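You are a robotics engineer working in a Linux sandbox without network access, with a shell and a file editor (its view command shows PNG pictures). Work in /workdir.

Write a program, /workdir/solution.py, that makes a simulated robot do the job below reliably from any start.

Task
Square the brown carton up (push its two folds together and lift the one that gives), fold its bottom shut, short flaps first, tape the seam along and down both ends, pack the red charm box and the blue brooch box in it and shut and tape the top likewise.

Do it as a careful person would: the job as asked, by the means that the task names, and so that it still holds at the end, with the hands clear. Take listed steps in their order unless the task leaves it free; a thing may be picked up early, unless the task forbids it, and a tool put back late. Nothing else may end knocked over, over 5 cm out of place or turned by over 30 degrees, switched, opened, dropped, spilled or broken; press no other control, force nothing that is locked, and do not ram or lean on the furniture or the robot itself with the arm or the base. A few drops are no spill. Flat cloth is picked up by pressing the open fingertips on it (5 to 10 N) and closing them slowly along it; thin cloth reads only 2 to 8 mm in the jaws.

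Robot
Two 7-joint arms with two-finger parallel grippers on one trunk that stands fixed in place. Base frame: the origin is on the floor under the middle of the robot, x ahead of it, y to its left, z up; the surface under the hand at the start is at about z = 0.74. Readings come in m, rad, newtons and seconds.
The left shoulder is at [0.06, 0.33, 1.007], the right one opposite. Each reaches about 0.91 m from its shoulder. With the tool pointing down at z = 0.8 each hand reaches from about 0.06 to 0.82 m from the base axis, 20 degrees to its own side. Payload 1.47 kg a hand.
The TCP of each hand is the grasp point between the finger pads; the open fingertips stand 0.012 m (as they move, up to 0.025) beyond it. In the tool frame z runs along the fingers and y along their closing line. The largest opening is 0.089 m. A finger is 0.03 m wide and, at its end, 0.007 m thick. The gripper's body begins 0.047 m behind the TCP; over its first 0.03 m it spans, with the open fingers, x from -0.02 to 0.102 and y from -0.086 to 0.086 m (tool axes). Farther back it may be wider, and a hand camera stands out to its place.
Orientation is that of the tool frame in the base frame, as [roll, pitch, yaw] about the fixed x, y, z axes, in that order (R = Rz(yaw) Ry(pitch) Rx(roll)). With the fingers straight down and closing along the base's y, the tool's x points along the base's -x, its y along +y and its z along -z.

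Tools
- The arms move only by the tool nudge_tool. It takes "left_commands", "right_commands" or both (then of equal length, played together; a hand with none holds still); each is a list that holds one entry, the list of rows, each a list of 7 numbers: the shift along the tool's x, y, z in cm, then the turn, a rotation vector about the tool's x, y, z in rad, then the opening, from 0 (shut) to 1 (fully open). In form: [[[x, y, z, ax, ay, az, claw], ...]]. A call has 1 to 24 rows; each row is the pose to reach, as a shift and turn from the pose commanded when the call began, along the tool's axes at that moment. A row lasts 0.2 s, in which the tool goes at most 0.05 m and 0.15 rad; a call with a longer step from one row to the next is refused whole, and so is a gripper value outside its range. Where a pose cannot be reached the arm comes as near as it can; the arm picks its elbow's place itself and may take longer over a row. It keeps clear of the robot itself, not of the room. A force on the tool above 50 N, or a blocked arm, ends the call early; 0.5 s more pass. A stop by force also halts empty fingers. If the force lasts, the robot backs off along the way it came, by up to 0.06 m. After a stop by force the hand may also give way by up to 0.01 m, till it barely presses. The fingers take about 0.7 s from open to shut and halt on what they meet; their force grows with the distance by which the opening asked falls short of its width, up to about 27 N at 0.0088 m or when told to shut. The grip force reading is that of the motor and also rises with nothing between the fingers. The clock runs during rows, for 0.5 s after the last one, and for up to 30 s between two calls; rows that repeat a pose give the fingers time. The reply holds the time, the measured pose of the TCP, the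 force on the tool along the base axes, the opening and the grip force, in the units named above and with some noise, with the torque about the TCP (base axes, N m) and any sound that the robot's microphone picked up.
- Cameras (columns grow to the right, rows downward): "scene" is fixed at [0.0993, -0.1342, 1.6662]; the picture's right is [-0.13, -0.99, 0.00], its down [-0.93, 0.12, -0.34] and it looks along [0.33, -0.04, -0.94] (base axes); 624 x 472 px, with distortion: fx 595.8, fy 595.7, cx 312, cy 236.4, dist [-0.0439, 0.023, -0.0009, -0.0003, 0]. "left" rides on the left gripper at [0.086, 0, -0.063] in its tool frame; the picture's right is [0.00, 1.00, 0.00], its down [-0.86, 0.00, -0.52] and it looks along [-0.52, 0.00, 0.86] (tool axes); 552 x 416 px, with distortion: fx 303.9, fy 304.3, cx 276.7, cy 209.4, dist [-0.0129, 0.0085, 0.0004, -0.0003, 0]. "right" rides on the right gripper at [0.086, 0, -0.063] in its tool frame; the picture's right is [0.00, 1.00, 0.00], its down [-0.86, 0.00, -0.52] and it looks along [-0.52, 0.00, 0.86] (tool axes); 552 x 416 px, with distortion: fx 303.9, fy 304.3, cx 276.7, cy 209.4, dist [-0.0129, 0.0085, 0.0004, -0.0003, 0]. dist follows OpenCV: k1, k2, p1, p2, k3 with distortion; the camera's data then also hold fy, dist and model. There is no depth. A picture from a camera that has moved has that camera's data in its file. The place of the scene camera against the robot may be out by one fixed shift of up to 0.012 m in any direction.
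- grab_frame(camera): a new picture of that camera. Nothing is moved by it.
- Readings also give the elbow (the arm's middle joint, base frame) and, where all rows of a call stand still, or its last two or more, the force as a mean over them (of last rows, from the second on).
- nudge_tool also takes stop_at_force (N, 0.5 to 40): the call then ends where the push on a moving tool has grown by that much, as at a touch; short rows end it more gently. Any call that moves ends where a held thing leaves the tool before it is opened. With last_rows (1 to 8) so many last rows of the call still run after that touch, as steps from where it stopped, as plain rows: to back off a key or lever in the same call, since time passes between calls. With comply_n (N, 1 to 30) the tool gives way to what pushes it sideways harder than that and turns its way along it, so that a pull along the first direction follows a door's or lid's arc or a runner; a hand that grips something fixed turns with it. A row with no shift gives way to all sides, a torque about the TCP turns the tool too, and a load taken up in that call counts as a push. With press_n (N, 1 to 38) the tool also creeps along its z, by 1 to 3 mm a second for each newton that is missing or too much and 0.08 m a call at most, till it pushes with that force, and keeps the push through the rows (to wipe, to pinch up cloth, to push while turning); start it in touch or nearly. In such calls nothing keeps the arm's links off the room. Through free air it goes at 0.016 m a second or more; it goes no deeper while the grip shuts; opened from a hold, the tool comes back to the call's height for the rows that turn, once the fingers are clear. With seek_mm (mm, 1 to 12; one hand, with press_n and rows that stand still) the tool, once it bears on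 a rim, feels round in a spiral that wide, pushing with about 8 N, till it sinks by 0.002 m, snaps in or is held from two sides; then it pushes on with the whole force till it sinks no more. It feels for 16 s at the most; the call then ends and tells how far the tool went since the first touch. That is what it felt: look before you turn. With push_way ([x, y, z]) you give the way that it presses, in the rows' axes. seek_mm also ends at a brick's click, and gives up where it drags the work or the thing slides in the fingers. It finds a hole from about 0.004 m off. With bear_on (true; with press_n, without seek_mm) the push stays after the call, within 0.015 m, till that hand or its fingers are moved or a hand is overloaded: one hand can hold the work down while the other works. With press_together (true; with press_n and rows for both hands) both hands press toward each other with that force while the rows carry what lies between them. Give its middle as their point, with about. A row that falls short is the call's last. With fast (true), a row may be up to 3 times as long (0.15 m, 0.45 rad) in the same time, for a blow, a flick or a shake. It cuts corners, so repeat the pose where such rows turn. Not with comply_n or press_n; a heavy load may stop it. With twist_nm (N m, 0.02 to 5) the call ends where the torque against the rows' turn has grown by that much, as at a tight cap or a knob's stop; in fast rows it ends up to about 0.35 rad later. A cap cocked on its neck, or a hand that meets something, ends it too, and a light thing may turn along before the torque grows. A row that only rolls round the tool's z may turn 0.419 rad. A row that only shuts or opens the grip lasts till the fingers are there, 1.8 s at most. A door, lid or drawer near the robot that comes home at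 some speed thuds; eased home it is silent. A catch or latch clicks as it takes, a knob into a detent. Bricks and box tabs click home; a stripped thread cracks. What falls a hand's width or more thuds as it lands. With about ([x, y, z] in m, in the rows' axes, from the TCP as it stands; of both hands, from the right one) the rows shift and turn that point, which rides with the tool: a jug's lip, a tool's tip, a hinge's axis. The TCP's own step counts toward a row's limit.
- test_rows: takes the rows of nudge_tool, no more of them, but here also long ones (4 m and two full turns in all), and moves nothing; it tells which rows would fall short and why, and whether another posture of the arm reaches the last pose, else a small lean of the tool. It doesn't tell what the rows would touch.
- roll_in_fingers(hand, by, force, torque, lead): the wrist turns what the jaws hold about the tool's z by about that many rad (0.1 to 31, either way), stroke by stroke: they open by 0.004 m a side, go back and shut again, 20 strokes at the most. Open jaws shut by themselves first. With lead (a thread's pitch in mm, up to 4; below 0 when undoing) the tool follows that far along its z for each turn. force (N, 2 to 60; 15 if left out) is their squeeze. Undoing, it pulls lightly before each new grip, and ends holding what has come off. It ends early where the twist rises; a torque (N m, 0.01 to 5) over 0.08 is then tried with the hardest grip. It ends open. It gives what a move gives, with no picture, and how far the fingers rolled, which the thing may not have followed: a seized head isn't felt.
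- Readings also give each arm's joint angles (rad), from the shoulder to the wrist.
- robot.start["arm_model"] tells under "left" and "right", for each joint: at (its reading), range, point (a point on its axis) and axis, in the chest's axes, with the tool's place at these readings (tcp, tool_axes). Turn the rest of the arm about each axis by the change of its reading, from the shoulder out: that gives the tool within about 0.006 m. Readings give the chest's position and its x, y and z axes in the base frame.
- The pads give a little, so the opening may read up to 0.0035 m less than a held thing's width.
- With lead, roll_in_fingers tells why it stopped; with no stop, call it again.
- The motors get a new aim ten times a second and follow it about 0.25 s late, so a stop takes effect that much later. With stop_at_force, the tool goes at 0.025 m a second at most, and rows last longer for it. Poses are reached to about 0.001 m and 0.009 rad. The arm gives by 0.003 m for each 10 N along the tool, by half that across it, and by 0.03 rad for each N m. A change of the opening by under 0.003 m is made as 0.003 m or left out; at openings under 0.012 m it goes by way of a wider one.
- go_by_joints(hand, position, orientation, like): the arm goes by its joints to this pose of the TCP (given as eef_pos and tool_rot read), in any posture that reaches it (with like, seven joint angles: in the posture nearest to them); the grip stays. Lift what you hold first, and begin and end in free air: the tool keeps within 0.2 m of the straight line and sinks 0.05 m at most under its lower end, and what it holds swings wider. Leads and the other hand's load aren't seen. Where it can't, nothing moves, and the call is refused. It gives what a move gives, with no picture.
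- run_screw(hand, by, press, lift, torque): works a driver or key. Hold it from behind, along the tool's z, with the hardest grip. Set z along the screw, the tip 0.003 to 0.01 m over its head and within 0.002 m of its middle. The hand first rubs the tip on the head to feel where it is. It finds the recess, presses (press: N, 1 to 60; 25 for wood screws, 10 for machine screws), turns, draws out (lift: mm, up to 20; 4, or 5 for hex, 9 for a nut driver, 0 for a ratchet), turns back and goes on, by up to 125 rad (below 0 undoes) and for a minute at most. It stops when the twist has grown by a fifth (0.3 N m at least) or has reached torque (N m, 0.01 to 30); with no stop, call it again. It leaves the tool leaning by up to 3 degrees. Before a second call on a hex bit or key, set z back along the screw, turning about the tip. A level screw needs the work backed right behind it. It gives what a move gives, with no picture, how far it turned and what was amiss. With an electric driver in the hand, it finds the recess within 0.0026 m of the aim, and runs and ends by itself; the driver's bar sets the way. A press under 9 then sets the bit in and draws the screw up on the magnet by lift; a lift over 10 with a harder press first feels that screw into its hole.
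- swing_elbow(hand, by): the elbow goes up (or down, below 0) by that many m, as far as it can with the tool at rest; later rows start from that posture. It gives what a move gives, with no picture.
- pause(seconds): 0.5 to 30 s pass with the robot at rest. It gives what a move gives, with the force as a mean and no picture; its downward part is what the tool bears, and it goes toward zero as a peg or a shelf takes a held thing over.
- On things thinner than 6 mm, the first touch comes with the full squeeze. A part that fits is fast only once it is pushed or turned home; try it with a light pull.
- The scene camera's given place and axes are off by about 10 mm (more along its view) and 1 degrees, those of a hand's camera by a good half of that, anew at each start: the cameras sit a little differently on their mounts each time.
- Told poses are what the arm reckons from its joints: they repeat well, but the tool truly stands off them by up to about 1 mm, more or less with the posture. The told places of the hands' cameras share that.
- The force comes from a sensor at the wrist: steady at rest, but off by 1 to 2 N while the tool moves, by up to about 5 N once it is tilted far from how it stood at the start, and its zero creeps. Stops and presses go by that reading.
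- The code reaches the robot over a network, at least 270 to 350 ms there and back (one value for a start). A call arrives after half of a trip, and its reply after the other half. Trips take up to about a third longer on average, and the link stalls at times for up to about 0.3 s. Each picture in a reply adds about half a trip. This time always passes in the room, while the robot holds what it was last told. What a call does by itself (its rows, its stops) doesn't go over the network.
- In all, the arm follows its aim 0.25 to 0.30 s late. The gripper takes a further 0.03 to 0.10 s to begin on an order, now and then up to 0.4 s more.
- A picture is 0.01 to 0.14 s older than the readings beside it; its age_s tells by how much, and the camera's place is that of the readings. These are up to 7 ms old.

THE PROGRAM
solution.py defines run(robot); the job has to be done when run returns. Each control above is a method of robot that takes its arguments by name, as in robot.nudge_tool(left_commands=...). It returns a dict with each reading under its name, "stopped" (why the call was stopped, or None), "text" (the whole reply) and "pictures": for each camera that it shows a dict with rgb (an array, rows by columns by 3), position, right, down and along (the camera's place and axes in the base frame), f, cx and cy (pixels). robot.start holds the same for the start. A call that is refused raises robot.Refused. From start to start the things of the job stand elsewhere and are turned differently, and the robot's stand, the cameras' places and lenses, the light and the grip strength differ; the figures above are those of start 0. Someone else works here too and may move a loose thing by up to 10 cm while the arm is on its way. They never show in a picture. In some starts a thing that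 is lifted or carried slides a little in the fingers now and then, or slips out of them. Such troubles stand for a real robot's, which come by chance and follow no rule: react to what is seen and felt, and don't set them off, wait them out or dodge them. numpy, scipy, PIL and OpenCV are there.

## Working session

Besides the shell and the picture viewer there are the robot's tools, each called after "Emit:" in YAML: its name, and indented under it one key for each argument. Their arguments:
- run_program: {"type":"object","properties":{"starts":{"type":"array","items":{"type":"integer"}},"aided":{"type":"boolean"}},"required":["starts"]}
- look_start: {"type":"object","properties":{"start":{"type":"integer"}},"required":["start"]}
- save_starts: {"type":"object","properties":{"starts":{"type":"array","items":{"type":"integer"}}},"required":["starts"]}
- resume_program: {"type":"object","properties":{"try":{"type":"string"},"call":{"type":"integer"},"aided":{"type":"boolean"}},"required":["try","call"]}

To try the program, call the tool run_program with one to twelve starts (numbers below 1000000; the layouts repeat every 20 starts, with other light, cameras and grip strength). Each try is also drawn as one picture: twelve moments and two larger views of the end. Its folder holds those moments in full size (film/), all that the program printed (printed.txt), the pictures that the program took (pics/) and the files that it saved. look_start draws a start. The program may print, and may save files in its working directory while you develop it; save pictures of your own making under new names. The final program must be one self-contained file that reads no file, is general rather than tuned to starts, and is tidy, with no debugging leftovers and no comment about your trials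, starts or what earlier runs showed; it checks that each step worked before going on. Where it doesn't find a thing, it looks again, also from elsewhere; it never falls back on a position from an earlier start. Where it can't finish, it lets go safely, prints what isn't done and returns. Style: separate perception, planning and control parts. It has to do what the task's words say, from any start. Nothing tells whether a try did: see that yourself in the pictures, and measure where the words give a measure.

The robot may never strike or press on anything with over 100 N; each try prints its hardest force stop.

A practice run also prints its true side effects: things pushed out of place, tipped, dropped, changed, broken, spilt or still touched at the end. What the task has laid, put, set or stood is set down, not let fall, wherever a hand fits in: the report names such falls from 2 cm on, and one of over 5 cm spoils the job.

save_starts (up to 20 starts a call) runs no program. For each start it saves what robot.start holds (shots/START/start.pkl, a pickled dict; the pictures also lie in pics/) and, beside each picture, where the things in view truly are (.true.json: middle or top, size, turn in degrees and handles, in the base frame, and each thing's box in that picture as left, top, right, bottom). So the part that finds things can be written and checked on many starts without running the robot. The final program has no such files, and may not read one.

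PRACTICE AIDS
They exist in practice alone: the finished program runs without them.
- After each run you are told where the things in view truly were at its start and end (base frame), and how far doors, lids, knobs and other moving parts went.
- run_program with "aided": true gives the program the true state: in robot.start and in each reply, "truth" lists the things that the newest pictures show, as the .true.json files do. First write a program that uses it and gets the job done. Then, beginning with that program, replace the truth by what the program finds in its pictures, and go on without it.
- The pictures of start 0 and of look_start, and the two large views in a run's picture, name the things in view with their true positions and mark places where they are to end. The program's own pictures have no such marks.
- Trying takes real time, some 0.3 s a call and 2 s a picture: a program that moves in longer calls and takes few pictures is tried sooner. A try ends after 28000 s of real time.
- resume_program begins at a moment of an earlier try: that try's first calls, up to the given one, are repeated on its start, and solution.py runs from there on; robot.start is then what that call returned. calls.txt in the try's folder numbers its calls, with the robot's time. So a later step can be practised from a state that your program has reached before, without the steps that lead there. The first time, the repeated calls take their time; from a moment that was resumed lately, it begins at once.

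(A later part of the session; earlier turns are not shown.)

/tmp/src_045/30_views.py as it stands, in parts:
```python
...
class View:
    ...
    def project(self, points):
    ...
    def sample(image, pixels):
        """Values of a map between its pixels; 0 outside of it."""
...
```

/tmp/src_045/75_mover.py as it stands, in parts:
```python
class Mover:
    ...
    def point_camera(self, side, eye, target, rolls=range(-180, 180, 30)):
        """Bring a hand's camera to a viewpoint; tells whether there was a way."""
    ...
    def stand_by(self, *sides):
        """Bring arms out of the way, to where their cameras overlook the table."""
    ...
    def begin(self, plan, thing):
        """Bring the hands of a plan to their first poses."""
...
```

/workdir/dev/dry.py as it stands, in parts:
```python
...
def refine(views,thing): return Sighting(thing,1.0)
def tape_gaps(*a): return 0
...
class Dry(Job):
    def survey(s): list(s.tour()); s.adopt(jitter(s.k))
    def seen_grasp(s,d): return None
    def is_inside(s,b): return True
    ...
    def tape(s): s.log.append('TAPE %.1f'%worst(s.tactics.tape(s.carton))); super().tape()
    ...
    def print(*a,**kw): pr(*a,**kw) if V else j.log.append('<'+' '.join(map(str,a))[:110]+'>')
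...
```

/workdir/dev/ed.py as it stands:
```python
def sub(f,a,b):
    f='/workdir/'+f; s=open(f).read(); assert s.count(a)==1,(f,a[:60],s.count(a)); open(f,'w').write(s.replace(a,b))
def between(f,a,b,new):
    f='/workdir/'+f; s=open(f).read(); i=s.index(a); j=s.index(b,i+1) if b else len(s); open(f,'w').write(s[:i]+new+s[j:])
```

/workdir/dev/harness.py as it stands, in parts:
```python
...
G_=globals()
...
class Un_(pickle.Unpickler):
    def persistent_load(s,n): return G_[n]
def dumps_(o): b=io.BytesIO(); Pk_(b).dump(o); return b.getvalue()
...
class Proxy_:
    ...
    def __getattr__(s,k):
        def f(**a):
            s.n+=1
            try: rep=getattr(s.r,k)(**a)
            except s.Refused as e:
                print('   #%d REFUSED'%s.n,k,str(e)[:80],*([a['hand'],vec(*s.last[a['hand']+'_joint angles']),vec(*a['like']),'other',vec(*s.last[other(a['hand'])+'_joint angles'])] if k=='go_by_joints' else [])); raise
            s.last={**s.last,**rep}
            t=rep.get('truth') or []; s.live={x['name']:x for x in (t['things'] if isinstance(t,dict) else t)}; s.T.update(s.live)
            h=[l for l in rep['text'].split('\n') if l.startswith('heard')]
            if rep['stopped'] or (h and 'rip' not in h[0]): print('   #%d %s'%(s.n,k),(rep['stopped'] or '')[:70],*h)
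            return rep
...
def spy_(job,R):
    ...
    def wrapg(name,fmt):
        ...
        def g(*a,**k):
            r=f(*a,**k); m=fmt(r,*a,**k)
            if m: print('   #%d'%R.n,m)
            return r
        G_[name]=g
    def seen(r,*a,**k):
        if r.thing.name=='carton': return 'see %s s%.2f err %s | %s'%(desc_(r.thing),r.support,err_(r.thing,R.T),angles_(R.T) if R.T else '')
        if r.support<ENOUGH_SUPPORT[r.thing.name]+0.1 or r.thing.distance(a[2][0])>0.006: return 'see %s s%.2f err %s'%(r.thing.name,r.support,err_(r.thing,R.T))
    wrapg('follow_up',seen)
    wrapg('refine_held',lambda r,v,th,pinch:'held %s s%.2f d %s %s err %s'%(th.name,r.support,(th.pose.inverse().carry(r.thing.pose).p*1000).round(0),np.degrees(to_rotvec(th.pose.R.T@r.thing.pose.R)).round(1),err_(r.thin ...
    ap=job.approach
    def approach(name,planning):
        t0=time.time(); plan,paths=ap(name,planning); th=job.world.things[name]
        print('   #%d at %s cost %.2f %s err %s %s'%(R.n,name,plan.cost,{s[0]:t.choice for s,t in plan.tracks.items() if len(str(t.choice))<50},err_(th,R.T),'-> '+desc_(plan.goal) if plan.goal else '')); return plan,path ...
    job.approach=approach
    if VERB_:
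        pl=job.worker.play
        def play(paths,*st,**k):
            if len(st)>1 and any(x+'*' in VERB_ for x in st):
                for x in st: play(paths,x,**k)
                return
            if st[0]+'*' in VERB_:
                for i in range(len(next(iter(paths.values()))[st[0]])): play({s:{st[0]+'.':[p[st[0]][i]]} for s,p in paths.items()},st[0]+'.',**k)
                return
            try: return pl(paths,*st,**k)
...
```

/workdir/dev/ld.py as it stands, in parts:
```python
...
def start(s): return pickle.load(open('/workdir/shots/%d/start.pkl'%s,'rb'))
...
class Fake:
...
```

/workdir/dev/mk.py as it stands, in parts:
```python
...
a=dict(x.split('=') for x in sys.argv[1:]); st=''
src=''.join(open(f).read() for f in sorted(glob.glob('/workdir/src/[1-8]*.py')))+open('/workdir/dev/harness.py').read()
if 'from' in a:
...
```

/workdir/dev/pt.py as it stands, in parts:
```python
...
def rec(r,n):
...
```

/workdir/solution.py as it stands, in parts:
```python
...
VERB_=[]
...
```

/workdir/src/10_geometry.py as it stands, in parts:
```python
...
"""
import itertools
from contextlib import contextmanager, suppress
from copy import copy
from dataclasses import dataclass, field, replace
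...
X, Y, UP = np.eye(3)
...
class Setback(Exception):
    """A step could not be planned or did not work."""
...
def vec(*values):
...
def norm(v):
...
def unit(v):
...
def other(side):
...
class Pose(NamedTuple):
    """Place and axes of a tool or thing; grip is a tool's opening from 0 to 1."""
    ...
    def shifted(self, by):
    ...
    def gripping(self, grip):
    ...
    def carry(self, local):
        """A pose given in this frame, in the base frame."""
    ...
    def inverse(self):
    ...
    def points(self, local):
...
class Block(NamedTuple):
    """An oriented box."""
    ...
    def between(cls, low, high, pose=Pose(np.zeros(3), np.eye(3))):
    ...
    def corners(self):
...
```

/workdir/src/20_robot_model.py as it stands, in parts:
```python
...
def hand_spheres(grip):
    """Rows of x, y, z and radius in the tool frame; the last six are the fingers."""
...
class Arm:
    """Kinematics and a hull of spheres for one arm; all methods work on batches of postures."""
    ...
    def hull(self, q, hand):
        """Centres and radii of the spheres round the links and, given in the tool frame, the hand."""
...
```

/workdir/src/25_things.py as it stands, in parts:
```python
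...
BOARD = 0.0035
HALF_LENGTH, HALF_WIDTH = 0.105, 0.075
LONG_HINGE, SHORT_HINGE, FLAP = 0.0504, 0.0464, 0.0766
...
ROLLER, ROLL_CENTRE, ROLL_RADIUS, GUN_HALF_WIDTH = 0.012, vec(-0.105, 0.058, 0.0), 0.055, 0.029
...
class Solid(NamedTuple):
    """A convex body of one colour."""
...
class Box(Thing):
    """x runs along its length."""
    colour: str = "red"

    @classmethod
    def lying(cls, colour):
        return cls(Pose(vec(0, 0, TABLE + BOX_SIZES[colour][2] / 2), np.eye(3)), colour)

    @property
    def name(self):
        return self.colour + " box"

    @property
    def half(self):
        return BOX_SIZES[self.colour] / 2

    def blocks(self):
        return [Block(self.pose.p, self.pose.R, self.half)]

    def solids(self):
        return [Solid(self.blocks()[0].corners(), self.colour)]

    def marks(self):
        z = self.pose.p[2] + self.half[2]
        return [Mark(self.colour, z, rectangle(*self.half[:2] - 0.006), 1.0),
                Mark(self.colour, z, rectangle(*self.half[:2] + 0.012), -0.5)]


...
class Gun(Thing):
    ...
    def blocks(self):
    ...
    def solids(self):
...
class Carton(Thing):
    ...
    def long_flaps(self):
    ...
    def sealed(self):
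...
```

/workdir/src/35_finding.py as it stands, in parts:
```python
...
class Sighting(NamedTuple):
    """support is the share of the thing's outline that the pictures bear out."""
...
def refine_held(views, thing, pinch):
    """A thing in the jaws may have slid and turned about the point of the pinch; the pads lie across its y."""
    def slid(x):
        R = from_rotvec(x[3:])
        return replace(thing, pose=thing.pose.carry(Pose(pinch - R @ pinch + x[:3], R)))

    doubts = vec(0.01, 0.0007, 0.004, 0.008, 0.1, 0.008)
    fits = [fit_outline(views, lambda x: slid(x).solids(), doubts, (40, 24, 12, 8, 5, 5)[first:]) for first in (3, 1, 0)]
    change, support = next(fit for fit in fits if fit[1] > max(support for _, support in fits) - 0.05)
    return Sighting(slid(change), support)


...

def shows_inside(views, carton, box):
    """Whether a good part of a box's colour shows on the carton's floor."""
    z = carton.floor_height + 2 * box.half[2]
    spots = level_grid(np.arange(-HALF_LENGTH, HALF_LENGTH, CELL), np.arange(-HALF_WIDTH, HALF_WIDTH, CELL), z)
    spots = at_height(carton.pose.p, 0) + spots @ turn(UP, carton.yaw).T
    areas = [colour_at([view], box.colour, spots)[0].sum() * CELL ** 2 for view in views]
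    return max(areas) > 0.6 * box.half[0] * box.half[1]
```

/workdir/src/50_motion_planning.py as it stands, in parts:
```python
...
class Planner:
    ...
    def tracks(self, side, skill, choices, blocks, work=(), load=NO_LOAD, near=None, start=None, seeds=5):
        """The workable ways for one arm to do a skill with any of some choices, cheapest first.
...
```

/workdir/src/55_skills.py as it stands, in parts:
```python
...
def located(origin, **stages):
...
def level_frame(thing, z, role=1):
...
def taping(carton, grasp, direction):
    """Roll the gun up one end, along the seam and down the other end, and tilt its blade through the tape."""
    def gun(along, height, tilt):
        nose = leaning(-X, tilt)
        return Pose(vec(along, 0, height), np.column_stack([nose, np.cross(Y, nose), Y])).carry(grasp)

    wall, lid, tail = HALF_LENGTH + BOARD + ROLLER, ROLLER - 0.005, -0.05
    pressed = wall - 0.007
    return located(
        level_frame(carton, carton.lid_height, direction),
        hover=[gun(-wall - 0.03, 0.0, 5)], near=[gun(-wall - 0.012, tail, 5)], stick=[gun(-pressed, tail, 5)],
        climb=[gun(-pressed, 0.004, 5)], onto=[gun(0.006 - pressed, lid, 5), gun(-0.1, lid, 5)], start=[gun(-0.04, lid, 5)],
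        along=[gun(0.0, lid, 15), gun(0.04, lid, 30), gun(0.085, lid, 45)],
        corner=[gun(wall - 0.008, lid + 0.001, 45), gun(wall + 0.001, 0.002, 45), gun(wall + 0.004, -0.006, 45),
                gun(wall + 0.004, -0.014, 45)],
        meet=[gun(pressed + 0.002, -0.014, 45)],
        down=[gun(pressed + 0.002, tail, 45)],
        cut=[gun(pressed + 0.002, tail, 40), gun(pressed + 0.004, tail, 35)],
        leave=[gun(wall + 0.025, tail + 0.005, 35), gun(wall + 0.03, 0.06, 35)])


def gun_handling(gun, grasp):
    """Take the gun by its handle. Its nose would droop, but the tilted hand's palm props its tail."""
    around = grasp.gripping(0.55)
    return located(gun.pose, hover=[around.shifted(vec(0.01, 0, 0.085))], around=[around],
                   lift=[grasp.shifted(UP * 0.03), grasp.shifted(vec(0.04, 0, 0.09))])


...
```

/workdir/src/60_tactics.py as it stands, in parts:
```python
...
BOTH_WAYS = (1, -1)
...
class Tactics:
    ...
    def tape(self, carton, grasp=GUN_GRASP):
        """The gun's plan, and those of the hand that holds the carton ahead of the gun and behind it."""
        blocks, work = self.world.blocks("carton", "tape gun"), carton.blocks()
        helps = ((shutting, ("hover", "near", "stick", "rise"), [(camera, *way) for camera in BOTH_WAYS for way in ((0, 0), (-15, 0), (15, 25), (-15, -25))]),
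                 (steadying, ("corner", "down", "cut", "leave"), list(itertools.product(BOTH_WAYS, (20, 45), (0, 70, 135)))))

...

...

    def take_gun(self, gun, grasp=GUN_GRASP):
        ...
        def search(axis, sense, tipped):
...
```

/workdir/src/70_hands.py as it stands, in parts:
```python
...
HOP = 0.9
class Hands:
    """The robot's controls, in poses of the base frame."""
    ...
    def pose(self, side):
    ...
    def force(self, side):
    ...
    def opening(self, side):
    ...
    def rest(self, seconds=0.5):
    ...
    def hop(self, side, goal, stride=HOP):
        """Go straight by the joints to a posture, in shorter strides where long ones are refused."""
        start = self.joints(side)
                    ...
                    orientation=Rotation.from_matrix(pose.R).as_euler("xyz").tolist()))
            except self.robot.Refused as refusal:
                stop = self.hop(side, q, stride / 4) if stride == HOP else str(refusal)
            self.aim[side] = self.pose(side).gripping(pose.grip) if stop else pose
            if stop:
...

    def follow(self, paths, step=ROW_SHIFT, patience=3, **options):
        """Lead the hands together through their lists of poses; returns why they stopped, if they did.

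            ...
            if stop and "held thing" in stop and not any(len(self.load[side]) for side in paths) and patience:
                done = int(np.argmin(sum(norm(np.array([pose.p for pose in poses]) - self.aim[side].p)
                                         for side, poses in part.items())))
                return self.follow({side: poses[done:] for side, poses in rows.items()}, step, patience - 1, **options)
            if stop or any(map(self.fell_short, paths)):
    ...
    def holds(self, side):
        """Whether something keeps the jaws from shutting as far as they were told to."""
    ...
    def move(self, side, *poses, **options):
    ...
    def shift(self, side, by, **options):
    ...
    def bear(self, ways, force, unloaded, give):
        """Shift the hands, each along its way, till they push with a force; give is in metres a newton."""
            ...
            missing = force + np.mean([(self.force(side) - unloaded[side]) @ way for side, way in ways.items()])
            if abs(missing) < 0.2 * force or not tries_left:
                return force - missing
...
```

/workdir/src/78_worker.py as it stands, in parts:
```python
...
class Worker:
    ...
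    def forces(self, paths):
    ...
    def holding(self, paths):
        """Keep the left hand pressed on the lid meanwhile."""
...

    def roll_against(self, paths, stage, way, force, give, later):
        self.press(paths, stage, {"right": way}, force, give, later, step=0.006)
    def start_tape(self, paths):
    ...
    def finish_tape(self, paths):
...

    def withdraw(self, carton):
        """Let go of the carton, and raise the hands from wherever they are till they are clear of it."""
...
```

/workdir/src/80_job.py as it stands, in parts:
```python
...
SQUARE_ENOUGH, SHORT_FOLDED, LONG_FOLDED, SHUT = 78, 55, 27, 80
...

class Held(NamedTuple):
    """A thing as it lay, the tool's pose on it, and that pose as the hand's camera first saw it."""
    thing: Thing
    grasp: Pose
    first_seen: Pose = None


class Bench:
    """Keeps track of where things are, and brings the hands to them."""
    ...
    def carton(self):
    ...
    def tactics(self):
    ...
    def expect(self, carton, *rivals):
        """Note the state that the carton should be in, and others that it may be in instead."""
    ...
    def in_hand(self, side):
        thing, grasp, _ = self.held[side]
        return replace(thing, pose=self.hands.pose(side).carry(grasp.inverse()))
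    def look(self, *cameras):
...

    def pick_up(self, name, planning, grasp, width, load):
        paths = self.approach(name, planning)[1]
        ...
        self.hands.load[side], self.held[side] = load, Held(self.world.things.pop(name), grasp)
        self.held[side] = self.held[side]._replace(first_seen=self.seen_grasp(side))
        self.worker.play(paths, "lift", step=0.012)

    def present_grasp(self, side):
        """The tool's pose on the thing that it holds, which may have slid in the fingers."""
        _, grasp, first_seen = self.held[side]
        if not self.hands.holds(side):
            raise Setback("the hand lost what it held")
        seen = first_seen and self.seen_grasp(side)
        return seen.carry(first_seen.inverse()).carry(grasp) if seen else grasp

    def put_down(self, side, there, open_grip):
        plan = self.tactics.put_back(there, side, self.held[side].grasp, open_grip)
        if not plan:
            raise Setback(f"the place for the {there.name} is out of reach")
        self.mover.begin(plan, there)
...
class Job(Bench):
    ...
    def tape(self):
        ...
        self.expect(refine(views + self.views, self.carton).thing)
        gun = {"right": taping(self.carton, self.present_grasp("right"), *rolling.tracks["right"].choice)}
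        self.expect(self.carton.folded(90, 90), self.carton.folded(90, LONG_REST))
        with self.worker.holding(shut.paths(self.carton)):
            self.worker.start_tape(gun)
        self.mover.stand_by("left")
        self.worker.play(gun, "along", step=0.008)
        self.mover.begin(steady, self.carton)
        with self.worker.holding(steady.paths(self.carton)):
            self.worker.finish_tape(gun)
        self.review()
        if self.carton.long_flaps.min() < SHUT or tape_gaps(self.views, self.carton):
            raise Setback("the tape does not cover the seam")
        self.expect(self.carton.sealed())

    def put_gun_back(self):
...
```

```bash
cd /workdir && export OMP_NUM_THREADS=1 OPENBLAS_NUM_THREADS=1 && cat > /tmp/a.py <<'E'
exec(open('/workdir/dev/pt.py').read())
import re
for s in (1,3,4,12):
    H=Hands(Fake(start(s)))
    for l in open('/workdir/runs/047_start%d/log.txt'%s):
        if 'REFUSED' in l:
            a,b,o=[np.array(x.split(),float) for x in re.findall(r'\[([^\]]*)\]',l)]; side='left' if ' left ' in l else 'right'
            hs={'left':hand_spheres(1.0),'right':hand_spheres(0.25)}
            oh=H.arms[other(side)].hull(o,hs[other(side)])
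            def g(q):
                c,r=H.arms[side].hull(q,hs[side]); d=norm(c[:,None]-oh[0])-r[:,None]-oh[1]; i,j=np.unravel_index(d.argmin(),d.shape); return '%.0f(%d,%d)'%(d.min()*1000,i,j)
            print(s,l.split()[0],side,'j6 %.2f %.2f'%(a[5],b[5]),'j2 %.2f %.2f'%(a[1],b[1]),[g(a+(b-a)*t) for t in (0,0.5,1)],'dq %.2f'%np.abs(a-b).max())
print(len(Arm.LINKS),Arm.TRUNK,Arm.WRIST)
E
python3 /tmp/a.py; cat src/20_robot_model.py | sed -n 1,75p
```

```text
1 #565 left j6 0.86 0.94 j2 0.34 0.14 ['-7(19,26)', '7(19,26)', '46(19,26)'] dq 0.60
1 #566 left j6 0.86 0.89 j2 0.34 0.27 ['-7(19,26)', '-7(19,26)', '-2(19,26)'] dq 0.20
1 #600 left j6 0.86 0.95 j2 0.34 0.34 ['-8(19,26)', '20(19,30)', '50(19,31)'] dq 0.18
3 #265 left j6 1.45 1.51 j2 0.83 0.46 ['-4(19,26)', '13(19,30)', '65(19,32)'] dq 0.47
3 #266 left j6 1.45 1.47 j2 0.83 0.71 ['-4(19,26)', '-4(19,30)', '1(19,30)'] dq 0.16
3 #328 right j6 -0.05 -0.59 j2 0.04 0.22 ['399(7,23)', '399(3,23)', '407(3,23)'] dq 0.60
3 #641 right j6 -0.00 -0.60 j2 0.05 0.22 ['397(7,23)', '399(3,23)', '404(3,23)'] dq 0.60
4 #588 right j6 0.05 -0.53 j2 -0.25 0.23 ['424(2,2)', '425(2,2)', '425(2,2)'] dq 0.59
12 #248 right j6 -0.70 -0.06 j2 0.09 -0.09 ['418(3,29)', '422(3,29)', '423(2,2)'] dq 0.64
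12 #311 right j6 0.05 -0.69 j2 -0.06 0.05 ['422(7,18)', '419(3,29)', '417(3,29)'] dq 0.74
16 5 13
# ======================================================================================
# Model of the robot
# ======================================================================================

JAW_SPAN = 0.0888
FINGER_HALF_WIDTH = 0.015
FINGER_THICKNESS = 0.007
CAMERA_MOUNT = Pose(vec(0.086, 0.0, -0.063), frame(vec(-0.516, 0.0, 0.8566), vec(0.0, 1.0, 0.0)))


def finger_reach(grip):
    """How far the fingertips stand beyond the TCP."""
    return np.sqrt(0.055 ** 2 - (0.0445 * grip - 0.009) ** 2) - 0.030


def tip_at(point, R, grip=0.0):
    """The tool pose that has the middle between the fingertips at a point."""
    return Pose(point - R[:, 2] * finger_reach(grip), R, grip)


def touching(point, normal, R, grip=0.0):
    """The tool pose whose fingertips just touch a surface, given its outward normal."""
    half = vec(FINGER_HALF_WIDTH, FINGER_THICKNESS + grip * JAW_SPAN / 2)
    return tip_at(point + normal * (half @ np.abs(normal @ R[:, :2])), R, grip)


def hand_spheres(grip):
    """Rows of x, y, z and radius in the tool frame; the last six are the fingers."""
    jaw, tip = grip * JAW_SPAN / 2, finger_reach(grip) - 0.007
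    knuckle = np.interp(grip, (0.0, 0.62, 1.0), (0.038, 0.062, 0.073))
    rows = [(0, 0, -0.195, 0.044), (0, 0, -0.152, 0.048), (-0.036, 0, -0.107, 0.030),
            (0.090, 0, -0.083, 0.026), (0.055, 0, -0.110, 0.016)]
    for s in (-1, 1):
        rows += [(0, s * 0.020, -0.115, 0.037), (0, s * 0.025, -0.073, 0.033), (0, s * knuckle, -0.057, 0.016)]
    for s in (-1, 1):
        rows += [(0, s * (jaw + 0.006), tip - 0.030, 0.016),
                 (0.009, s * (jaw + 0.002), tip, 0.007), (-0.009, s * (jaw + 0.002), tip, 0.007)]
    return np.array(rows)


class Arm:
    """Kinematics and a hull of spheres for one arm; all methods work on batches of postures."""

    REST = vec(0.0, 0.0, 0.0, 2.0, 0.0, 1.0, 0.0)
    SPREAD = vec(0.8, 0.55, 0.7, 0.65, 1.1, 0.8, 0.0)
    # Spheres round the links: joint, shifts along two joints' axes (mirrored for the right arm), radius.
    LINKS = ((1, 1, 0.020, 0, 0.000, 0.065), (1, 1, 0.000, 0, 0.180, 0.070), (1, 1, -0.060, 2, 0.000, 0.060),
             (1, 1, -0.060, 2, -0.090, 0.055), (1, 1, -0.020, 2, -0.170, 0.058), (1, 1, 0.000, 2, -0.240, 0.055),
             (3, 3, 0.040, 4, 0.000, 0.060), (3, 3, -0.040, 4, 0.000, 0.060), (4, 4, 0.290, 5, 0.000, 0.062),
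             (4, 4, 0.230, 5, 0.000, 0.055), (4, 4, 0.170, 5, 0.015, 0.055), (4, 4, 0.110, 5, 0.070, 0.040),
             (4, 4, 0.050, 5, 0.080, 0.040), (4, 4, 0.000, 5, 0.045, 0.050), (4, 4, 0.000, 5, -0.020, 0.050),
             (6, 6, 0.090, 5, 0.000, 0.055))
    TRUNK, WRIST = 5, 13

    def __init__(self, model, chest):
        self.zero = np.array(model["at"], float)
        self.limits = np.array(model["range"], float)
        self.pivots = chest.points(np.array(model["point"], float))
        self.axes = unit(np.array(model["axis"], float) @ chest.R.T)
        tool_axes = Rotation.from_matrix(np.array(model["tool_axes"]).T).as_matrix()
        self.tool = chest.carry(Pose(np.array(model["tcp"], float), tool_axes))
        self.skews = np.array([np.cross(np.eye(3), a) for a in self.axes])
        self.shoulder = self.pivots[1]
        self.pedestal = Block(self.shoulder - UP * 0.1, np.eye(3), vec(0.09, 0.11, 0.19))
        self.mirror = np.sign(self.shoulder[1])
        self.link_mix = np.zeros((len(self.LINKS), 14))
        for mix, (joint, first, along_first, second, along_second, _) in zip(self.link_mix, self.LINKS):
            mix[[joint, 7 + first, 7 + second]] = 1, along_first * self.mirror, along_second * self.mirror
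        self.link_radii = np.array([link[-1] for link in self.LINKS])
        self.roll_sign = np.sign(self.axes[6] @ self.tool.R[:, 2])
        samples = self.within_limits(self.REST + self.SPREAD * np.random.default_rng(0).normal(size=(40000, 7)))
        p, R, _, _ = self.forward(samples)
        self.samples, self.sample_axes, self.index = samples, R, cKDTree(self.signature(p, R))

    @staticmethod
```

```bash
cd /workdir && export OMP_NUM_THREADS=1 OPENBLAS_NUM_THREADS=1 && python3 - <<'E'
exec(open('dev/ed.py').read())
sub('src/25_things.py','''    def solids(self):
        return [Solid(self.blocks()[0].corners(), self.colour)]
''','''    def solids(self):
        lid = Block.between(-self.half * (1, 1, 0.2), self.half, self.pose)
        return [Solid(lid.corners(), self.colour)]
''')
sub('src/25_things.py','"""x runs along its length."""','"""x runs along its length; only its deep lid has the colour."""')
sub('src/35_finding.py','''    """A thing in the jaws may have slid and turned about the point of the pinch; the pads lie across its y."""''',
'''    """A thing in the jaws may have slid along the pads, which lie across its y, and turned about the pinch.

    The fit's other changes only take up the camera's errors.
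    """''')
sub('src/35_finding.py','return Sighting(slid(change), support)','return Sighting(slid(change * (1, 0, 1, 0, 1, 0)), support)')
sub('src/60_tactics.py','("hover", "near", "stick", "rise")','("hover", "near", "stick", "climb", "onto", "start")')
between('src/80_job.py','class Held(','class Bench','''class Held(NamedTuple):
    """A thing as it lay, and the pose on it at which the tool took it."""
    thing: Thing
    grasp: Pose


''')
sub('src/80_job.py','thing, grasp, _ = self.held[side]','thing, grasp = self.held[side]')
between('src/80_job.py','    def seen_grasp','    def pick_up','')
sub('src/80_job.py','        self.held[side] = self.held[side]._replace(first_seen=self.seen_grasp(side))\n','')
between('src/80_job.py','        _, grasp, first_seen = self.held[side]','    def put_down','''        if not self.hands.holds(side):
            raise Setback("the hand lost what it held")
        grasp = self.held[side].grasp
        sighting = refine_held(self.eyes.look(side), self.in_hand(side), grasp.p)
        if sighting.support < 0.3:
            return grasp
        return sighting.thing.pose.inverse().carry(self.hands.pose(side)).gripping(grasp.grip)

''')
sub('src/70_hands.py','''        """Go straight by the joints to a posture, in shorter strides where long ones are refused."""''',
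'''        """Go straight by the joints to a posture; where that is refused, in shorter strides or by the tool."""''')
sub('src/70_hands.py','''            except self.robot.Refused as refusal:
                stop = self.hop(side, q, stride / 4) if stride == HOP else str(refusal)
''','''            except self.robot.Refused:
                stop = self.hop(side, q, stride / 4) if stride == HOP else self.move(side, pose, step=0.02)
''')
between('src/70_hands.py','                done = int(np.argmin(','                return self.follow({side: poses[done:]','''                done = int(re.search(r"row (\\d+)|$", stop)[1] or 1) - 1
''')
sub('src/10_geometry.py','import itertools\n','import itertools\nimport re\n')
E
grep -n "first_seen\|seen_grasp" -r src dev/*.py; cat dev/dry.py
```

```text
dev/dry.py:43:    def seen_grasp(s,d): return None
# kinematic dry run of the real Job: python3 dev/dry.py <starts>  (start>=100: layout s%20 jittered)
exec(open('/workdir/dev/wl.py').read())
import traceback
V=os.environ.get('V')
class Kin:
    class Refused(Exception): pass
    def __init__(s,k):
        s.start=start(k%20); s.h=Hands(Fake(s.start)); s.q={d:s.h.joints(d) for d in SIDES}; s.cmd={d:s.h.pose(d) for d in SIDES}; s.n=0; s.gap=(1,0)
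    def rep(s):
        s.n+=1; r=dict(text='heard: rip snap',stopped=None)
        for d in SIDES:
            p=s.h.arms[d].pose(s.q[d]); r.update({d+'_eef_pos':p.p,d+'_tool_rot':Rotation.from_matrix(p.R).as_euler('xyz'),d+'_joint angles':s.q[d],d+'_opening':s.cmd[d].grip*JAW_SPAN})
        return r
    def pause(s,**k): return s.rep()
    def go_by_joints(s,hand,like,**k): s.q[hand]=vec(*like); s.cmd[hand]=s.h.arms[hand].pose(s.q[hand],s.cmd[hand].grip); return s.rep()
    def nudge_tool(s,**k):
        for d in SIDES:
            c=s.cmd[d]
            for r in k.get(d+'_commands',[[]])[0]:
                p=c.carry(Pose(vec(*r[:3])/100,Rotation.from_rotvec(r[3:6]).as_matrix(),r[6])); s.q[d],_=s.h.arms[d].solve(p.p,p.R,s.q[d],3); s.cmd[d]=p
        return s.rep()
rng=np.random.default_rng(0)
def refine(views,thing): return Sighting(thing,1.0)
def tape_gaps(*a): return 0
def follow_up(views,world,guesses,anywhere=False):
    g=guesses[0]; return Sighting(g.moved(*rng.normal(size=3)*(0.003,0.003,1.0)) if len(guesses)>1 else g,1.0)
Hands.bear=lambda s,w,f,*a:f
Hands.holds=lambda s,d:bool(len(s.load[d])) or sys._getframe(1).f_code.co_name!='withdraw'
Eyes.look=lambda s,*c:[]
def grasp_(self,paths,width): self.play(paths,'around')
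Worker.grasp=grasp_
def jitter(k):
    r=np.random.default_rng(k); W,_=world(k%20)
    if k<100: return W
    for n in list(W.things):
        for _ in range(200):
            t=W.things[n].moved(*r.normal(size=3)*{'carton':(0.02,0.03,25),'tape gun':(0.02,0.015,6)}.get(n,(0.04,0.04,60)))
            c=np.concatenate([b.corners() for b in t.blocks()]); c=np.concatenate([(c[:,None]*a+c*(1-a)).reshape(-1,3) for a in (0,.17,.33,.5)])
            if W.room(c,n)>0.006 and W.table.inset(c).min()>(-0.02 if n=='carton' else 0.015): W.things[n]=t; break
    return W
class Dry(Job):
    def survey(s): list(s.tour()); s.adopt(jitter(s.k))
    def seen_grasp(s,d): return None
    def is_inside(s,b): return True
    def approach(s,name,planning):
        plan,paths=super().approach(name,planning); f=getattr(plan.skill(s.world.things[name]),'func').__name__
        s.log.append('%s%s'%(f[:4],'' if plan.cost<1 else ' %.1f'%plan.cost)); 
        if V: print(s.log[-1],plan.goal and (plan.goal.pose.p,plan.goal.yaw),'%.0f'%(time.time()-t0),flush=True)
        return plan,paths
    def tape(s): s.log.append('TAPE %.1f'%worst(s.tactics.tape(s.carton))); super().tape()
if __name__=='__main__':
  for k in map(int,sys.argv[1:]):
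    R=Kin(k); j=Dry(R); j.k=k; j.log=[]; t0=time.time(); pr=print
    def print(*a,**kw): pr(*a,**kw) if V else j.log.append('<'+' '.join(map(str,a))[:110]+'>')
    try: j.do()
    except Exception: j.log.append(traceback.format_exc()[-700:])
    print=pr; print(k,'n%d %.0fs'%(R.n,time.time()-t0),*j.log,flush=True)
```

```bash
cd /workdir && export OMP_NUM_THREADS=1 OPENBLAS_NUM_THREADS=1 && sed -i 's/    def seen_grasp(s,d): return None/    def present_grasp(s,d): return s.held[d].grasp/' dev/dry.py && python3 - <<'E'
exec(open('dev/ed.py').read())
# old states hold three-field Held tuples
sub('dev/harness.py',"    def persistent_load(s,n): return G_[n]","    def persistent_load(s,n): return Held_ if n=='Held' else G_[n]\nclass Held_(tuple):\n    def __new__(c,*a): return Held(*a[:2])")
E
cat > exp/stick.py <<'E'
def EXP_(job,R):
    H=job.hands; W=job.worker
    job.take_gun(); rolling,shut,steady=job.tactics.tape(job.carton)
    job.mover.begin(rolling,job.carton); job.mover.begin(shut,job.carton)
    views=job.look("scene","left"); job.expect(refine(views,job.carton).thing)
    grasp=job.present_grasp('right'); d=rolling.tracks['right'].choice[0]
    L=level_frame(job.carton,job.carton.lid_height,d); out=[]
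    def rep(tag):
        g=L.inverse().carry(H.pose('right').carry(grasp.inverse())); F=(H.force('right')-F0)@L.R
        out.append('%s(%.0f,%.0f F%.1f,%.1f%s%s)'%(tag,g.p[0]*1000,g.p[2]*1000,F[0],F[2],' o%.1f'%(H.opening('right')*1000) if H.opening('right')>0.0222 else '',H.heard.replace('heard:',''))); h=H.heard; H.heard=''
        if len(out)==5: flush()
        return h
    def flush(): print('end ',*out); out.clear()
    print('end grip',H.reading['right_gripper_force'])
    paths={'right':taping(job.carton,grasp,d)}; path=paths['right']; way=L.R[:,0]
    with W.holding(shut.paths(job.carton)):
        W.play(paths,'hover'); W.approach(paths,'near'); H.rest(); F0=H.force('right'); U={'right':F0}
        H.shift('right',way*0.013); rep('t')
        for k in range(14):
            H.shift('right',way*0.001)
            if 'rip' in rep('p'): break
        H.bear({'right':way},2.5,U,0.001); rep('ease')
        for k in range(4): H.shift('right',UP*0.01,step=0.006); rep('up')
        H.bear({'right':way},7,U,0.001); rep('hard')
        H.bear({'right':way},9,U,0.001); rep('harder')
        H.bear({'right':way},4,U,0.001); rep('ease')
        W.play(paths,'climb',step=0.006); rep('climb')
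        W.roll_against(paths,"onto",-UP,2.5,0.0005,list(path)[list(path).index("start"):]); rep('onto')
        W.play(paths,'start',step=0.006); rep('start'); flush()
        job.look('scene','right','left')
E
python3 dev/mk.py from=047_start4:6 exp=exp/stick.py
```

```text
resume 047_start4 call 268
```

Emit:
resume_program:
  try: "047_start4"
  call: 268
  aided: true

```text
start 4: the program ran to its end; ended at 567 s after 54 calls; force stops 0; side effects: tape gun is still touched; picture: runs/049_start4/film.png
truly, at the start (base frame, m): brown carton middle [0.495, -0.067, 0.742], turned 13.0 degrees; red charm box middle [0.659, 0.211, 0.755], turned -99.0 degrees; brown carton inside top [0.505, -0.111, 0.818], turned 13.0 degrees; blue brooch box middle [0.507, 0.159, 0.757], turned -141.0 degrees; brown carton left bottom flap middle [0.485, -0.157, 0.748], turned to 0.0 degrees (shut 90.0, open 0.0); brown carton front bottom flap middle [0.515, -0.154, 0.742], turned to 0.0 degrees (shut 90.0, open 0.0); brown carton left wall middle [0.466, -0.074, 0.748], turned to 2.0 degrees (shut 90.0, open 0.0); red tape gun middle [0.591, -0.352, 0.769], turned 9.0 degrees; brown carton back bottom flap middle [0.661, -0.12, 0.751], turned to 0.0 degrees (shut 90.0, open 0.0); brown carton left top flap middle [0.447, 0.009, 0.748], turned to 0.0 degrees (shut 90.0, open 0.0); brown carton front top flap middle [0.475, 0.019, 0.742], turned to 0.0 degrees (shut 90.0, open 0.0); brown carton back wall middle [0.641, -0.033, 0.751], turned to 178.0 degrees (shut 90.0, open 0.0); brown carton back top flap middle [0.621, 0.053, 0.751], turned to 0.0 degrees (shut 90.0, open 0.0); carton leaflet middle [0.861, -0.051, 0.873], turned -84.0 degrees
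truly, at the end (base frame, m): brown carton middle [0.603, 0.002, 0.866], turned 158.0 degrees; red charm box middle [0.659, 0.211, 0.755], turned -99.0 degrees; brown carton inside top [0.574, -0.069, 0.911], turned 158.0 degrees; blue brooch box middle [0.507, 0.159, 0.757], turned -141.0 degrees; red tape gun middle [0.644, -0.095, 1.077], turned -7.0 degrees; brown carton right bottom flap middle [0.507, -0.044, 0.913], turned to 90.0 degrees (shut 90.0, open 0.0); brown carton back bottom flap middle [0.554, -0.102, 0.917], turned to 90.3 degrees (shut 90.0, open 0.0); brown carton front bottom flap middle [0.589, -0.033, 0.917], turned to 90.3 degrees (shut 90.0, open 0.0); brown carton right wall middle [0.472, -0.028, 0.866], turned to 87.5 degrees (shut 90.0, open 0.0); brown carton left bottom flap middle [0.636, -0.092, 0.913], turned to 90.0 degrees (shut 90.0, open 0.0); brown carton back wall middle [0.54, -0.138, 0.866], turned to 92.5 degrees (shut 90.0, open 0.0); brown carton left wall middle [0.671, -0.108, 0.866], turned to 87.5 degrees (shut 90.0, open 0.0); brown carton right top flap middle [0.472, -0.028, 0.782], turned to -0.0 degrees (shut 90.0, open 0.0); brown carton front top flap middle [0.603, 0.002, 0.778], turned to -0.0 degrees (shut 90.0, open 0.0); carton leaflet middle [0.861, -0.051, 0.873], turned -84.0 degrees
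truly, parts that move: brown carton left bottom flap turns from 90 (shut) to 0 (open) degrees: 0 at the start, 0 to 129.4 on the way, 90 at the end; brown carton front bottom flap turns from 90 (shut) to 0 (open) degrees: 0 at the start, -0.5 to 90.7 on the way, 90.3 at the end; brown carton left wall turns from 90 (shut) to 0 (open) degrees: 2 at the start, 2 to 91.5 on the way, 87.5 at the end; brown carton back bottom flap turns from 90 (shut) to 0 (open) degrees: 0 at the start, -2.3 to 90.3 on the way, 90.3 at the end; brown carton left top flap turns from 90 (shut) to 0 (open) degrees: 0 at the start, 0 to 0.4 on the way, 0.3 at the end; brown carton front top flap turns from 90 (shut) to 0 (open) degrees: 0 at the start, -0.1 to 1.1 on the way, -0 at the end; brown carton back wall turns from 90 (shut) to 0 (open) degrees: 178 at the start, 88.5 to 178 on the way, 92.5 at the end; brown carton back top flap turns from 90 (shut) to 0 (open) degrees: 0 at the start, 0 to 1.5 on the way, 0.8 at the end
end grip 25.8
end  t(-121,-50 F-1.5,0.3) p(-121,-50 F-1.8,0.3) p(-120,-49 F-2.0,0.0) p(-120,-49 F-2.6,0.2) p(-120,-49 F-2.6,0.3)
end  p(-119,-49 F-2.9,0.5) p(-119,-49 F-3.2,-0.5) p(-119,-49 F-3.9,-0.3 rip) ease(-119,-49 F-2.8,0.3) up(-119,-40 F-2.7,-0.1)
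end  up(-119,-30 F-2.8,-0.2) up(-119,-20 F-2.6,0.0) up(-119,-10 F-2.9,0.1) hard(-117,-8 F-5.6,0.4 rip) harder(-116,-8 F-7.3,0.6 o2
end  ease(-116,-9 F-4.2,-0.3 o22.4) climb(-113,4 F-0.3,0.1 rip) onto(-99,10 F0.1,2.4) start(-39,11 F-0.5,6.6 rip, rip)
```

```bash
cd /workdir && export OMP_NUM_THREADS=1 OPENBLAS_NUM_THREADS=1 && python3 - <<'E'
exec(open('dev/ed.py').read())
between('src/55_skills.py','    wall, lid, tail = HALF_LENGTH','def gun_handling','''    wall, lid, tails = HALF_LENGTH + BOARD + ROLLER, ROLLER - 0.005, (-0.014, -0.031, -0.05)
    return located(
        level_frame(carton, carton.lid_height, direction),
        hover=[gun(-wall - 0.03, 0.0, 5)],
        near=[gun(-wall - 0.012, tails[-1], 5)],
        climb=[gun(0.012 - wall, height, 5) for height in reversed(tails)],
        onto=[gun(0.007 - wall, 0.004, 5), gun(-0.104, lid + 0.003, 5)],
        start=[gun(-0.095, lid, 5), gun(-0.05, lid, 5)],
        along=[gun(0.0, lid, 15), gun(0.045, lid - 0.001, 32), gun(0.088, lid - 0.003, 50)],
        corner=[gun(wall - 0.008, lid + 0.001, 50), gun(wall + 0.001, 0.002, 50), gun(wall + 0.005, -0.006, 50),
                gun(wall + 0.005, tails[0], 50)],
        down=[gun(wall - 0.008, height, 50) for height in tails],
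        cut=[gun(wall - 0.007, tails[-1], 41), gun(wall - 0.004, tails[-1], 35)],
        leave=[gun(wall + 0.025, tails[-1] + 0.005, 35), gun(wall + 0.03, 0.06, 35)])


''')
between('src/78_worker.py','    def roll_against','    def withdraw','')
open('src/79_taper.py','w').write('''class Taper:
    """Leads the gun along its path. The tape takes only under a firm push, and is then heard to rip off the roll."""

    def __init__(self, worker, path):
        self.worker, self.hands, self.path = worker, worker.hands, path
        self.onward = unit(path["start"][1].p - path["start"][0].p)
        self.unloaded, self.extra = None, np.zeros(3)

    def lead(self, poses, step=0.006, guard=None):
        self.worker.play({"right": {"on": [pose.shifted(self.extra) for pose in poses]}}, "on", step=step, guard=guard)

    def roll(self, stage, way, force, give):
        """Set the push anew at each pose, and harder where the tape is not heard."""
        for pose in self.path[stage]:
            self.hands.heard = ""
            self.lead([pose])
            if self.hands.bear({"right": way}, force, self.unloaded, give) < 0.5 * force:
                raise Setback("the gun did not meet the carton")
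            self.extra = self.hands.aim["right"].p - pose.p
            if "rip" not in self.hands.heard:
                self.hands.bear({"right": way}, 1.3 * force, self.unloaded, give)

    def start(self):
        self.lead(self.path["hover"], step=0.02)
        self.lead(self.path["near"], step=0.02, guard=12)
        self.unloaded = self.worker.forces(["right"])
        self.roll("climb", self.onward, 5.8, 0.0018)
        self.extra = np.zeros(3)
        self.lead(self.path["onto"])
        self.roll("start", -UP, 8.0, 0.0005)

    def cross(self):
        self.roll("along", -UP, 8.0, 0.0006)

    def finish(self):
        self.extra = np.clip(self.extra, -0.004, 0.004)
        self.lead(self.path["corner"])
        self.unloaded = self.worker.forces(["right"])
        self.roll("down", -self.onward, 5.8, 0.0012)
        for _ in range(3):
            self.lead(self.path["cut"])
            if "snap" in self.hands.heard:
                return self.lead(self.path["leave"], step=0.01)
            self.extra = self.extra - self.onward * 0.002
        raise Setback("the tape was not cut")


''')
sub('src/70_hands.py','if abs(missing) < 0.2 * force','if abs(missing) < 0.15 * force')
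sub('src/60_tactics.py','("hover", "near", "stick", "climb", "onto", "start")','("hover", "near", "climb", "onto", "start")')
sub('src/80_job.py','''        gun = {"right": taping(self.carton, self.present_grasp("right"), *rolling.tracks["right"].choice)}''',
'''        taper = Taper(self.worker, taping(self.carton, self.present_grasp("right"), *rolling.tracks["right"].choice))''')
sub('src/80_job.py','self.worker.start_tape(gun)','taper.start()')
sub('src/80_job.py','self.worker.play(gun, "along", step=0.008)','taper.cross()')
sub('src/80_job.py','self.worker.finish_tape(gun)','taper.finish()')
sub('dev/harness.py',"    if VERB_:\n","""    be=job.hands.bear
    def bear(ways,force,unloaded,give):
        n=R.n; p={s:job.hands.aim[s].p for s in ways}; r=be(ways,force,unloaded,give); s=list(ways)[0]
        print('     #%d bear %s %.1f/%.1f in %d by %.0f o%.1f %s'%(R.n,s[0],r,force,R.n-n,(job.hands.aim[s].p-p[s])@ways[s]*1000,job.hands.opening(s)*1000,'rip%d'%job.hands.heard.count('rip') if s in job.held else '')); return r
    job.hands.bear=bear
    if VERB_:
""")
sub('dev/harness.py',"(h and 'rip' not in h[0])","(h and set(h[0][6:].replace(',','').split())-{'rip'})")
E
cat > /tmp/a.py <<'E'
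exec(open('/workdir/dev/pt.py').read())
def contrasts(views,carton):
    end, wall = carton.upper_end * UP, HALF_LENGTH + BOARD
    st = [(X * along + end * (LONG_HINGE + BOARD), end) for along in np.linspace(-0.09, 0.09, 7)]
    st += [(way * wall + end * (LONG_HINGE + BOARD - d), way) for way in (X, -X) for d in (0.016,0.03,0.045)]
    across = vec(-0.055, -0.047, -0.014, -0.008, 0.008, 0.014, 0.047, 0.055); o=[]
    for middle, normal in st:
        patch = middle + across[:, None, None] * Y + np.linspace(-0.004, 0.004, 5)[:, None] * np.cross(Y, normal)
        patch, cs = carton.pose.points(patch), []
        for view in views:
            pixels = view.project(patch)
            facing = unit(view.pose.p - patch[3, 2]) @ carton.pose.R @ normal
            if facing > 0.3 and view.sample(view.clear, pixels).min() > 0.99:
                tints = norm(view.sample(view.tint, pixels) - view.grey).mean(1)
                cs.append('%.0f%s'%(100*(tints[2:6].min() - tints[[0, 1, 6, 7]].mean()),'' if facing>0.42 else '*'))
        o.append('/'.join(cs) or '-')
    return ' '.join(o[:7:2])+' | '+' '.join(o[7:10])+' | '+' '.join(o[10:])
for s in (1,3,4,12):
    r='047_start%d/'%s
    for l in open('/workdir/runs/'+r+'log.txt'):
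        if l.startswith(('[7]','[16]')):
            n=int(l.split('#')[1].split()[0]); ds=[rec(r,k) for k in (n-2,n-1,n)]; vs=[d['view'] for d in ds]
            c=refine(vs,ds[0]['world'].things['carton']).thing; print(s,contrasts(vs,c))
E
python3 /tmp/a.py; (python3 dev/dry.py 0 2 4 6 8 10 12 14 16 18 > /tmp/d1.txt 2>&1 &  python3 dev/dry.py 1 3 5 7 9 11 13 15 17 19 > /tmp/d2.txt 2>&1 &) ; sleep 1
```

```text
1 64/62 64/64 65/64 65/65 | - - - | 47* 44* 44*
1 64/64 64/60 64/63 63/63 | 35 33 32 | - - -
3 26/58 35/52 46/47 54/44 | - - - | - - -
3 57/61/-7 53/62 48/61 39/58 | 37 35 34 | - - -
4 62/55 61/59 57/61 51/64 | 47 46 44 | - - -
4 35/59 48/63 55/62 60/63 | - - - | - - -
12 53/65 45/65 41/65 38/67 | 33 26 54 | 3* 1* -
12 32/67/53 32/65/29 37/65 45/66 | -1* -1* 7* | 23 22 20
```

```bash
cd /workdir && export OMP_NUM_THREADS=1 OPENBLAS_NUM_THREADS=1 && python3 - <<'E'
exec(open('dev/ed.py').read())
between('src/35_finding.py','def tape_gaps','def shows_inside','''def tape_shown(views, carton, end=0):
    """For stretches of the seam, or of the end at 1 or -1, whether tape shows there; None where no view tells.

    Tape is more colourful than the card beside it.
    """
    up = carton.upper_end * UP
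    if end:
        normal, middles = end * X, [end * X * (HALF_LENGTH + BOARD) + up * height for height in (0.038, 0.024, 0.009)]
    else:
        normal, middles = up, [X * along + up * (LONG_HINGE + BOARD) for along in np.linspace(-0.09, 0.09, 7)]
    across = vec(-0.055, -0.047, -0.014, -0.008, 0.008, 0.014, 0.047, 0.055)[:, None, None] * Y
    verdicts = []
    for middle in middles:
        patch = carton.pose.points(middle + across + np.linspace(-0.004, 0.004, 5)[:, None] * np.cross(Y, normal))
        contrasts = []
        for view in views:
            pixels = view.project(patch)
            facing = unit(view.pose.p - carton.pose.points(middle)) @ carton.pose.R @ normal
            if facing > 0.35 and view.sample(view.clear, pixels).min() > 0.99:
                tints = norm(view.sample(view.tint, pixels) - view.grey).mean(1)
                contrasts.append(tints[2:6].min() - tints[[0, 1, 6, 7]].mean())
        verdicts.append(bool(max(contrasts) > 0.1) if contrasts else None)
    return verdicts


''')
sub('src/80_job.py','''        if self.carton.long_flaps.min() < SHUT or tape_gaps(self.views, self.carton):
            raise Setback("the tape does not cover the seam")
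        self.expect(self.carton.sealed())
''','''        if self.carton.long_flaps.min() < SHUT or self.tape_is_missing():
            raise Setback("the tape does not cover the seam and both ends")
        self.expect(self.carton.sealed())

    def tape_is_missing(self):
        """Whether a stretch shows bare; an end that the pictures leave in doubt is looked at from close by."""
        carton = self.carton
        for end in BOTH_WAYS:
            wall = level_frame(carton, carton.lid_height - 0.03, end).carry(Pose(X * HALF_LENGTH, np.eye(3)))
            eyes = [wall.points(vec(x, y, z)) for x, z in ((0.17, 0.22), (0.11, 0.2), (0.12, 0.27)) for y in (0, 0.1, -0.1)]
            if not all(tape_shown(self.views, carton, end)):
                if any(self.mover.point_camera("left", eye, wall.p) for eye in eyes):
                    self.views += self.look("left")
        self.mover.stand_by()
        return any(False in tape_shown(self.views, carton, end) for end in (0, *BOTH_WAYS))
''')
sub('dev/dry.py','def tape_gaps(*a): return 0','def tape_shown(*a): return [None]')
sub('dev/dry.py',"    def tape(s):","""    def tape_is_missing(s):
        pc=s.mover.point_camera; n=[]
        def f(side,eye,t,*a): r=pc(side,eye,t,*a); n.append('y' if r else '.'); return r
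        s.mover.point_camera=f; r=super().tape_is_missing(); del s.mover.point_camera; s.log.append(''.join(n)); return r
    def tape(s):""")
sub('dev/harness.py',"    wrapg('follow_up',seen)\n","    wrapg('follow_up',seen)\n    wrapg('tape_shown',lambda r,v,c,e=0:'tape %d %s'%(e,''.join({True:'y',False:'N',None:'?'}[x] for x in r)))\n")
E
pkill -f dev/dry.py; (python3 dev/dry.py 0 2 4 6 8 10 12 14 16 18 > /tmp/d1.txt 2>&1 &  python3 dev/dry.py 1 3 5 7 9 11 13 15 17 19 > /tmp/d2.txt 2>&1 &) ; python3 dev/mk.py from=047_start12:6,047_start4:6 end=8 retry=1
```

```text
resume 047_start12 call 247
resume 047_start4 call 268
```

Emit:
resume_program:
  try: "047_start4"
  call: 268
  aided: true

```text
start 4: the program ran to its end; ended at 648 s after 85 calls; force stops 0; side effects: none; picture: runs/050_start4/film.png
truly, at the start (base frame, m): brown carton middle [0.495, -0.067, 0.742], turned 13.0 degrees; red charm box middle [0.659, 0.211, 0.755], turned -99.0 degrees; brown carton inside top [0.505, -0.111, 0.818], turned 13.0 degrees; blue brooch box middle [0.507, 0.159, 0.757], turned -141.0 degrees; brown carton left bottom flap middle [0.485, -0.157, 0.748], turned to 0.0 degrees (shut 90.0, open 0.0); brown carton front bottom flap middle [0.515, -0.154, 0.742], turned to 0.0 degrees (shut 90.0, open 0.0); brown carton left wall middle [0.466, -0.074, 0.748], turned to 2.0 degrees (shut 90.0, open 0.0); red tape gun middle [0.591, -0.352, 0.769], turned 9.0 degrees; brown carton back bottom flap middle [0.661, -0.12, 0.751], turned to 0.0 degrees (shut 90.0, open 0.0); brown carton left top flap middle [0.447, 0.009, 0.748], turned to 0.0 degrees (shut 90.0, open 0.0); brown carton front top flap middle [0.475, 0.019, 0.742], turned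 to 0.0 degrees (shut 90.0, open 0.0); brown carton back wall middle [0.641, -0.033, 0.751], turned to 178.0 degrees (shut 90.0, open 0.0); brown carton back top flap middle [0.621, 0.053, 0.751], turned to 0.0 degrees (shut 90.0, open 0.0); carton leaflet middle [0.861, -0.051, 0.873], turned -84.0 degrees
truly, at the end (base frame, m): brown carton middle [0.603, 0.003, 0.866], turned 159.0 degrees; red charm box middle [0.659, 0.211, 0.755], turned -99.0 degrees; brown carton inside top [0.575, -0.069, 0.911], turned 159.0 degrees; blue brooch box middle [0.507, 0.159, 0.757], turned -141.0 degrees; brown carton back bottom flap middle [0.554, -0.102, 0.917], turned to 90.3 degrees (shut 90.0, open 0.0); brown carton right bottom flap middle [0.507, -0.044, 0.913], turned to 90.0 degrees (shut 90.0, open 0.0); brown carton back wall middle [0.54, -0.138, 0.866], turned to 92.6 degrees (shut 90.0, open 0.0); brown carton right wall middle [0.472, -0.028, 0.866], turned to 87.4 degrees (shut 90.0, open 0.0); brown carton front bottom flap middle [0.589, -0.033, 0.917], turned to 90.3 degrees (shut 90.0, open 0.0)
truly, parts that move: brown carton left bottom flap turns from 90 (shut) to 0 (open) degrees: 0 at the start, 0 to 90 on the way, 90 at the end; brown carton front bottom flap turns from 90 (shut) to 0 (open) degrees: 0 at the start, 0 to 90.3 on the way, 90.3 at the end; brown carton left wall turns from 90 (shut) to 0 (open) degrees: 2 at the start, 2 to 87.5 on the way, 87.4 at the end; brown carton back bottom flap turns from 90 (shut) to 0 (open) degrees: 0 at the start, 0 to 90.3 on the way, 90.3 at the end; brown carton left top flap turns from 90 (shut) to 0 (open) degrees: 0 at the start, 0 to 0.3 on the way, 0.3 at the end; brown carton front top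 flap turns from 90 (shut) to 0 (open) degrees: 0 at the start, 0 to 0.7 on the way, 0.3 at the end; brown carton back wall turns from 90 (shut) to 0 (open) degrees: 178 at the start, 92.5 to 178 on the way, 92.6 at the end; brown carton back top flap turns from 90 (shut) to 0 (open) degrees: 0 at the start, 0 to 1.1 on the way, 1.1 at the end
end #353 t=647 real 260
```

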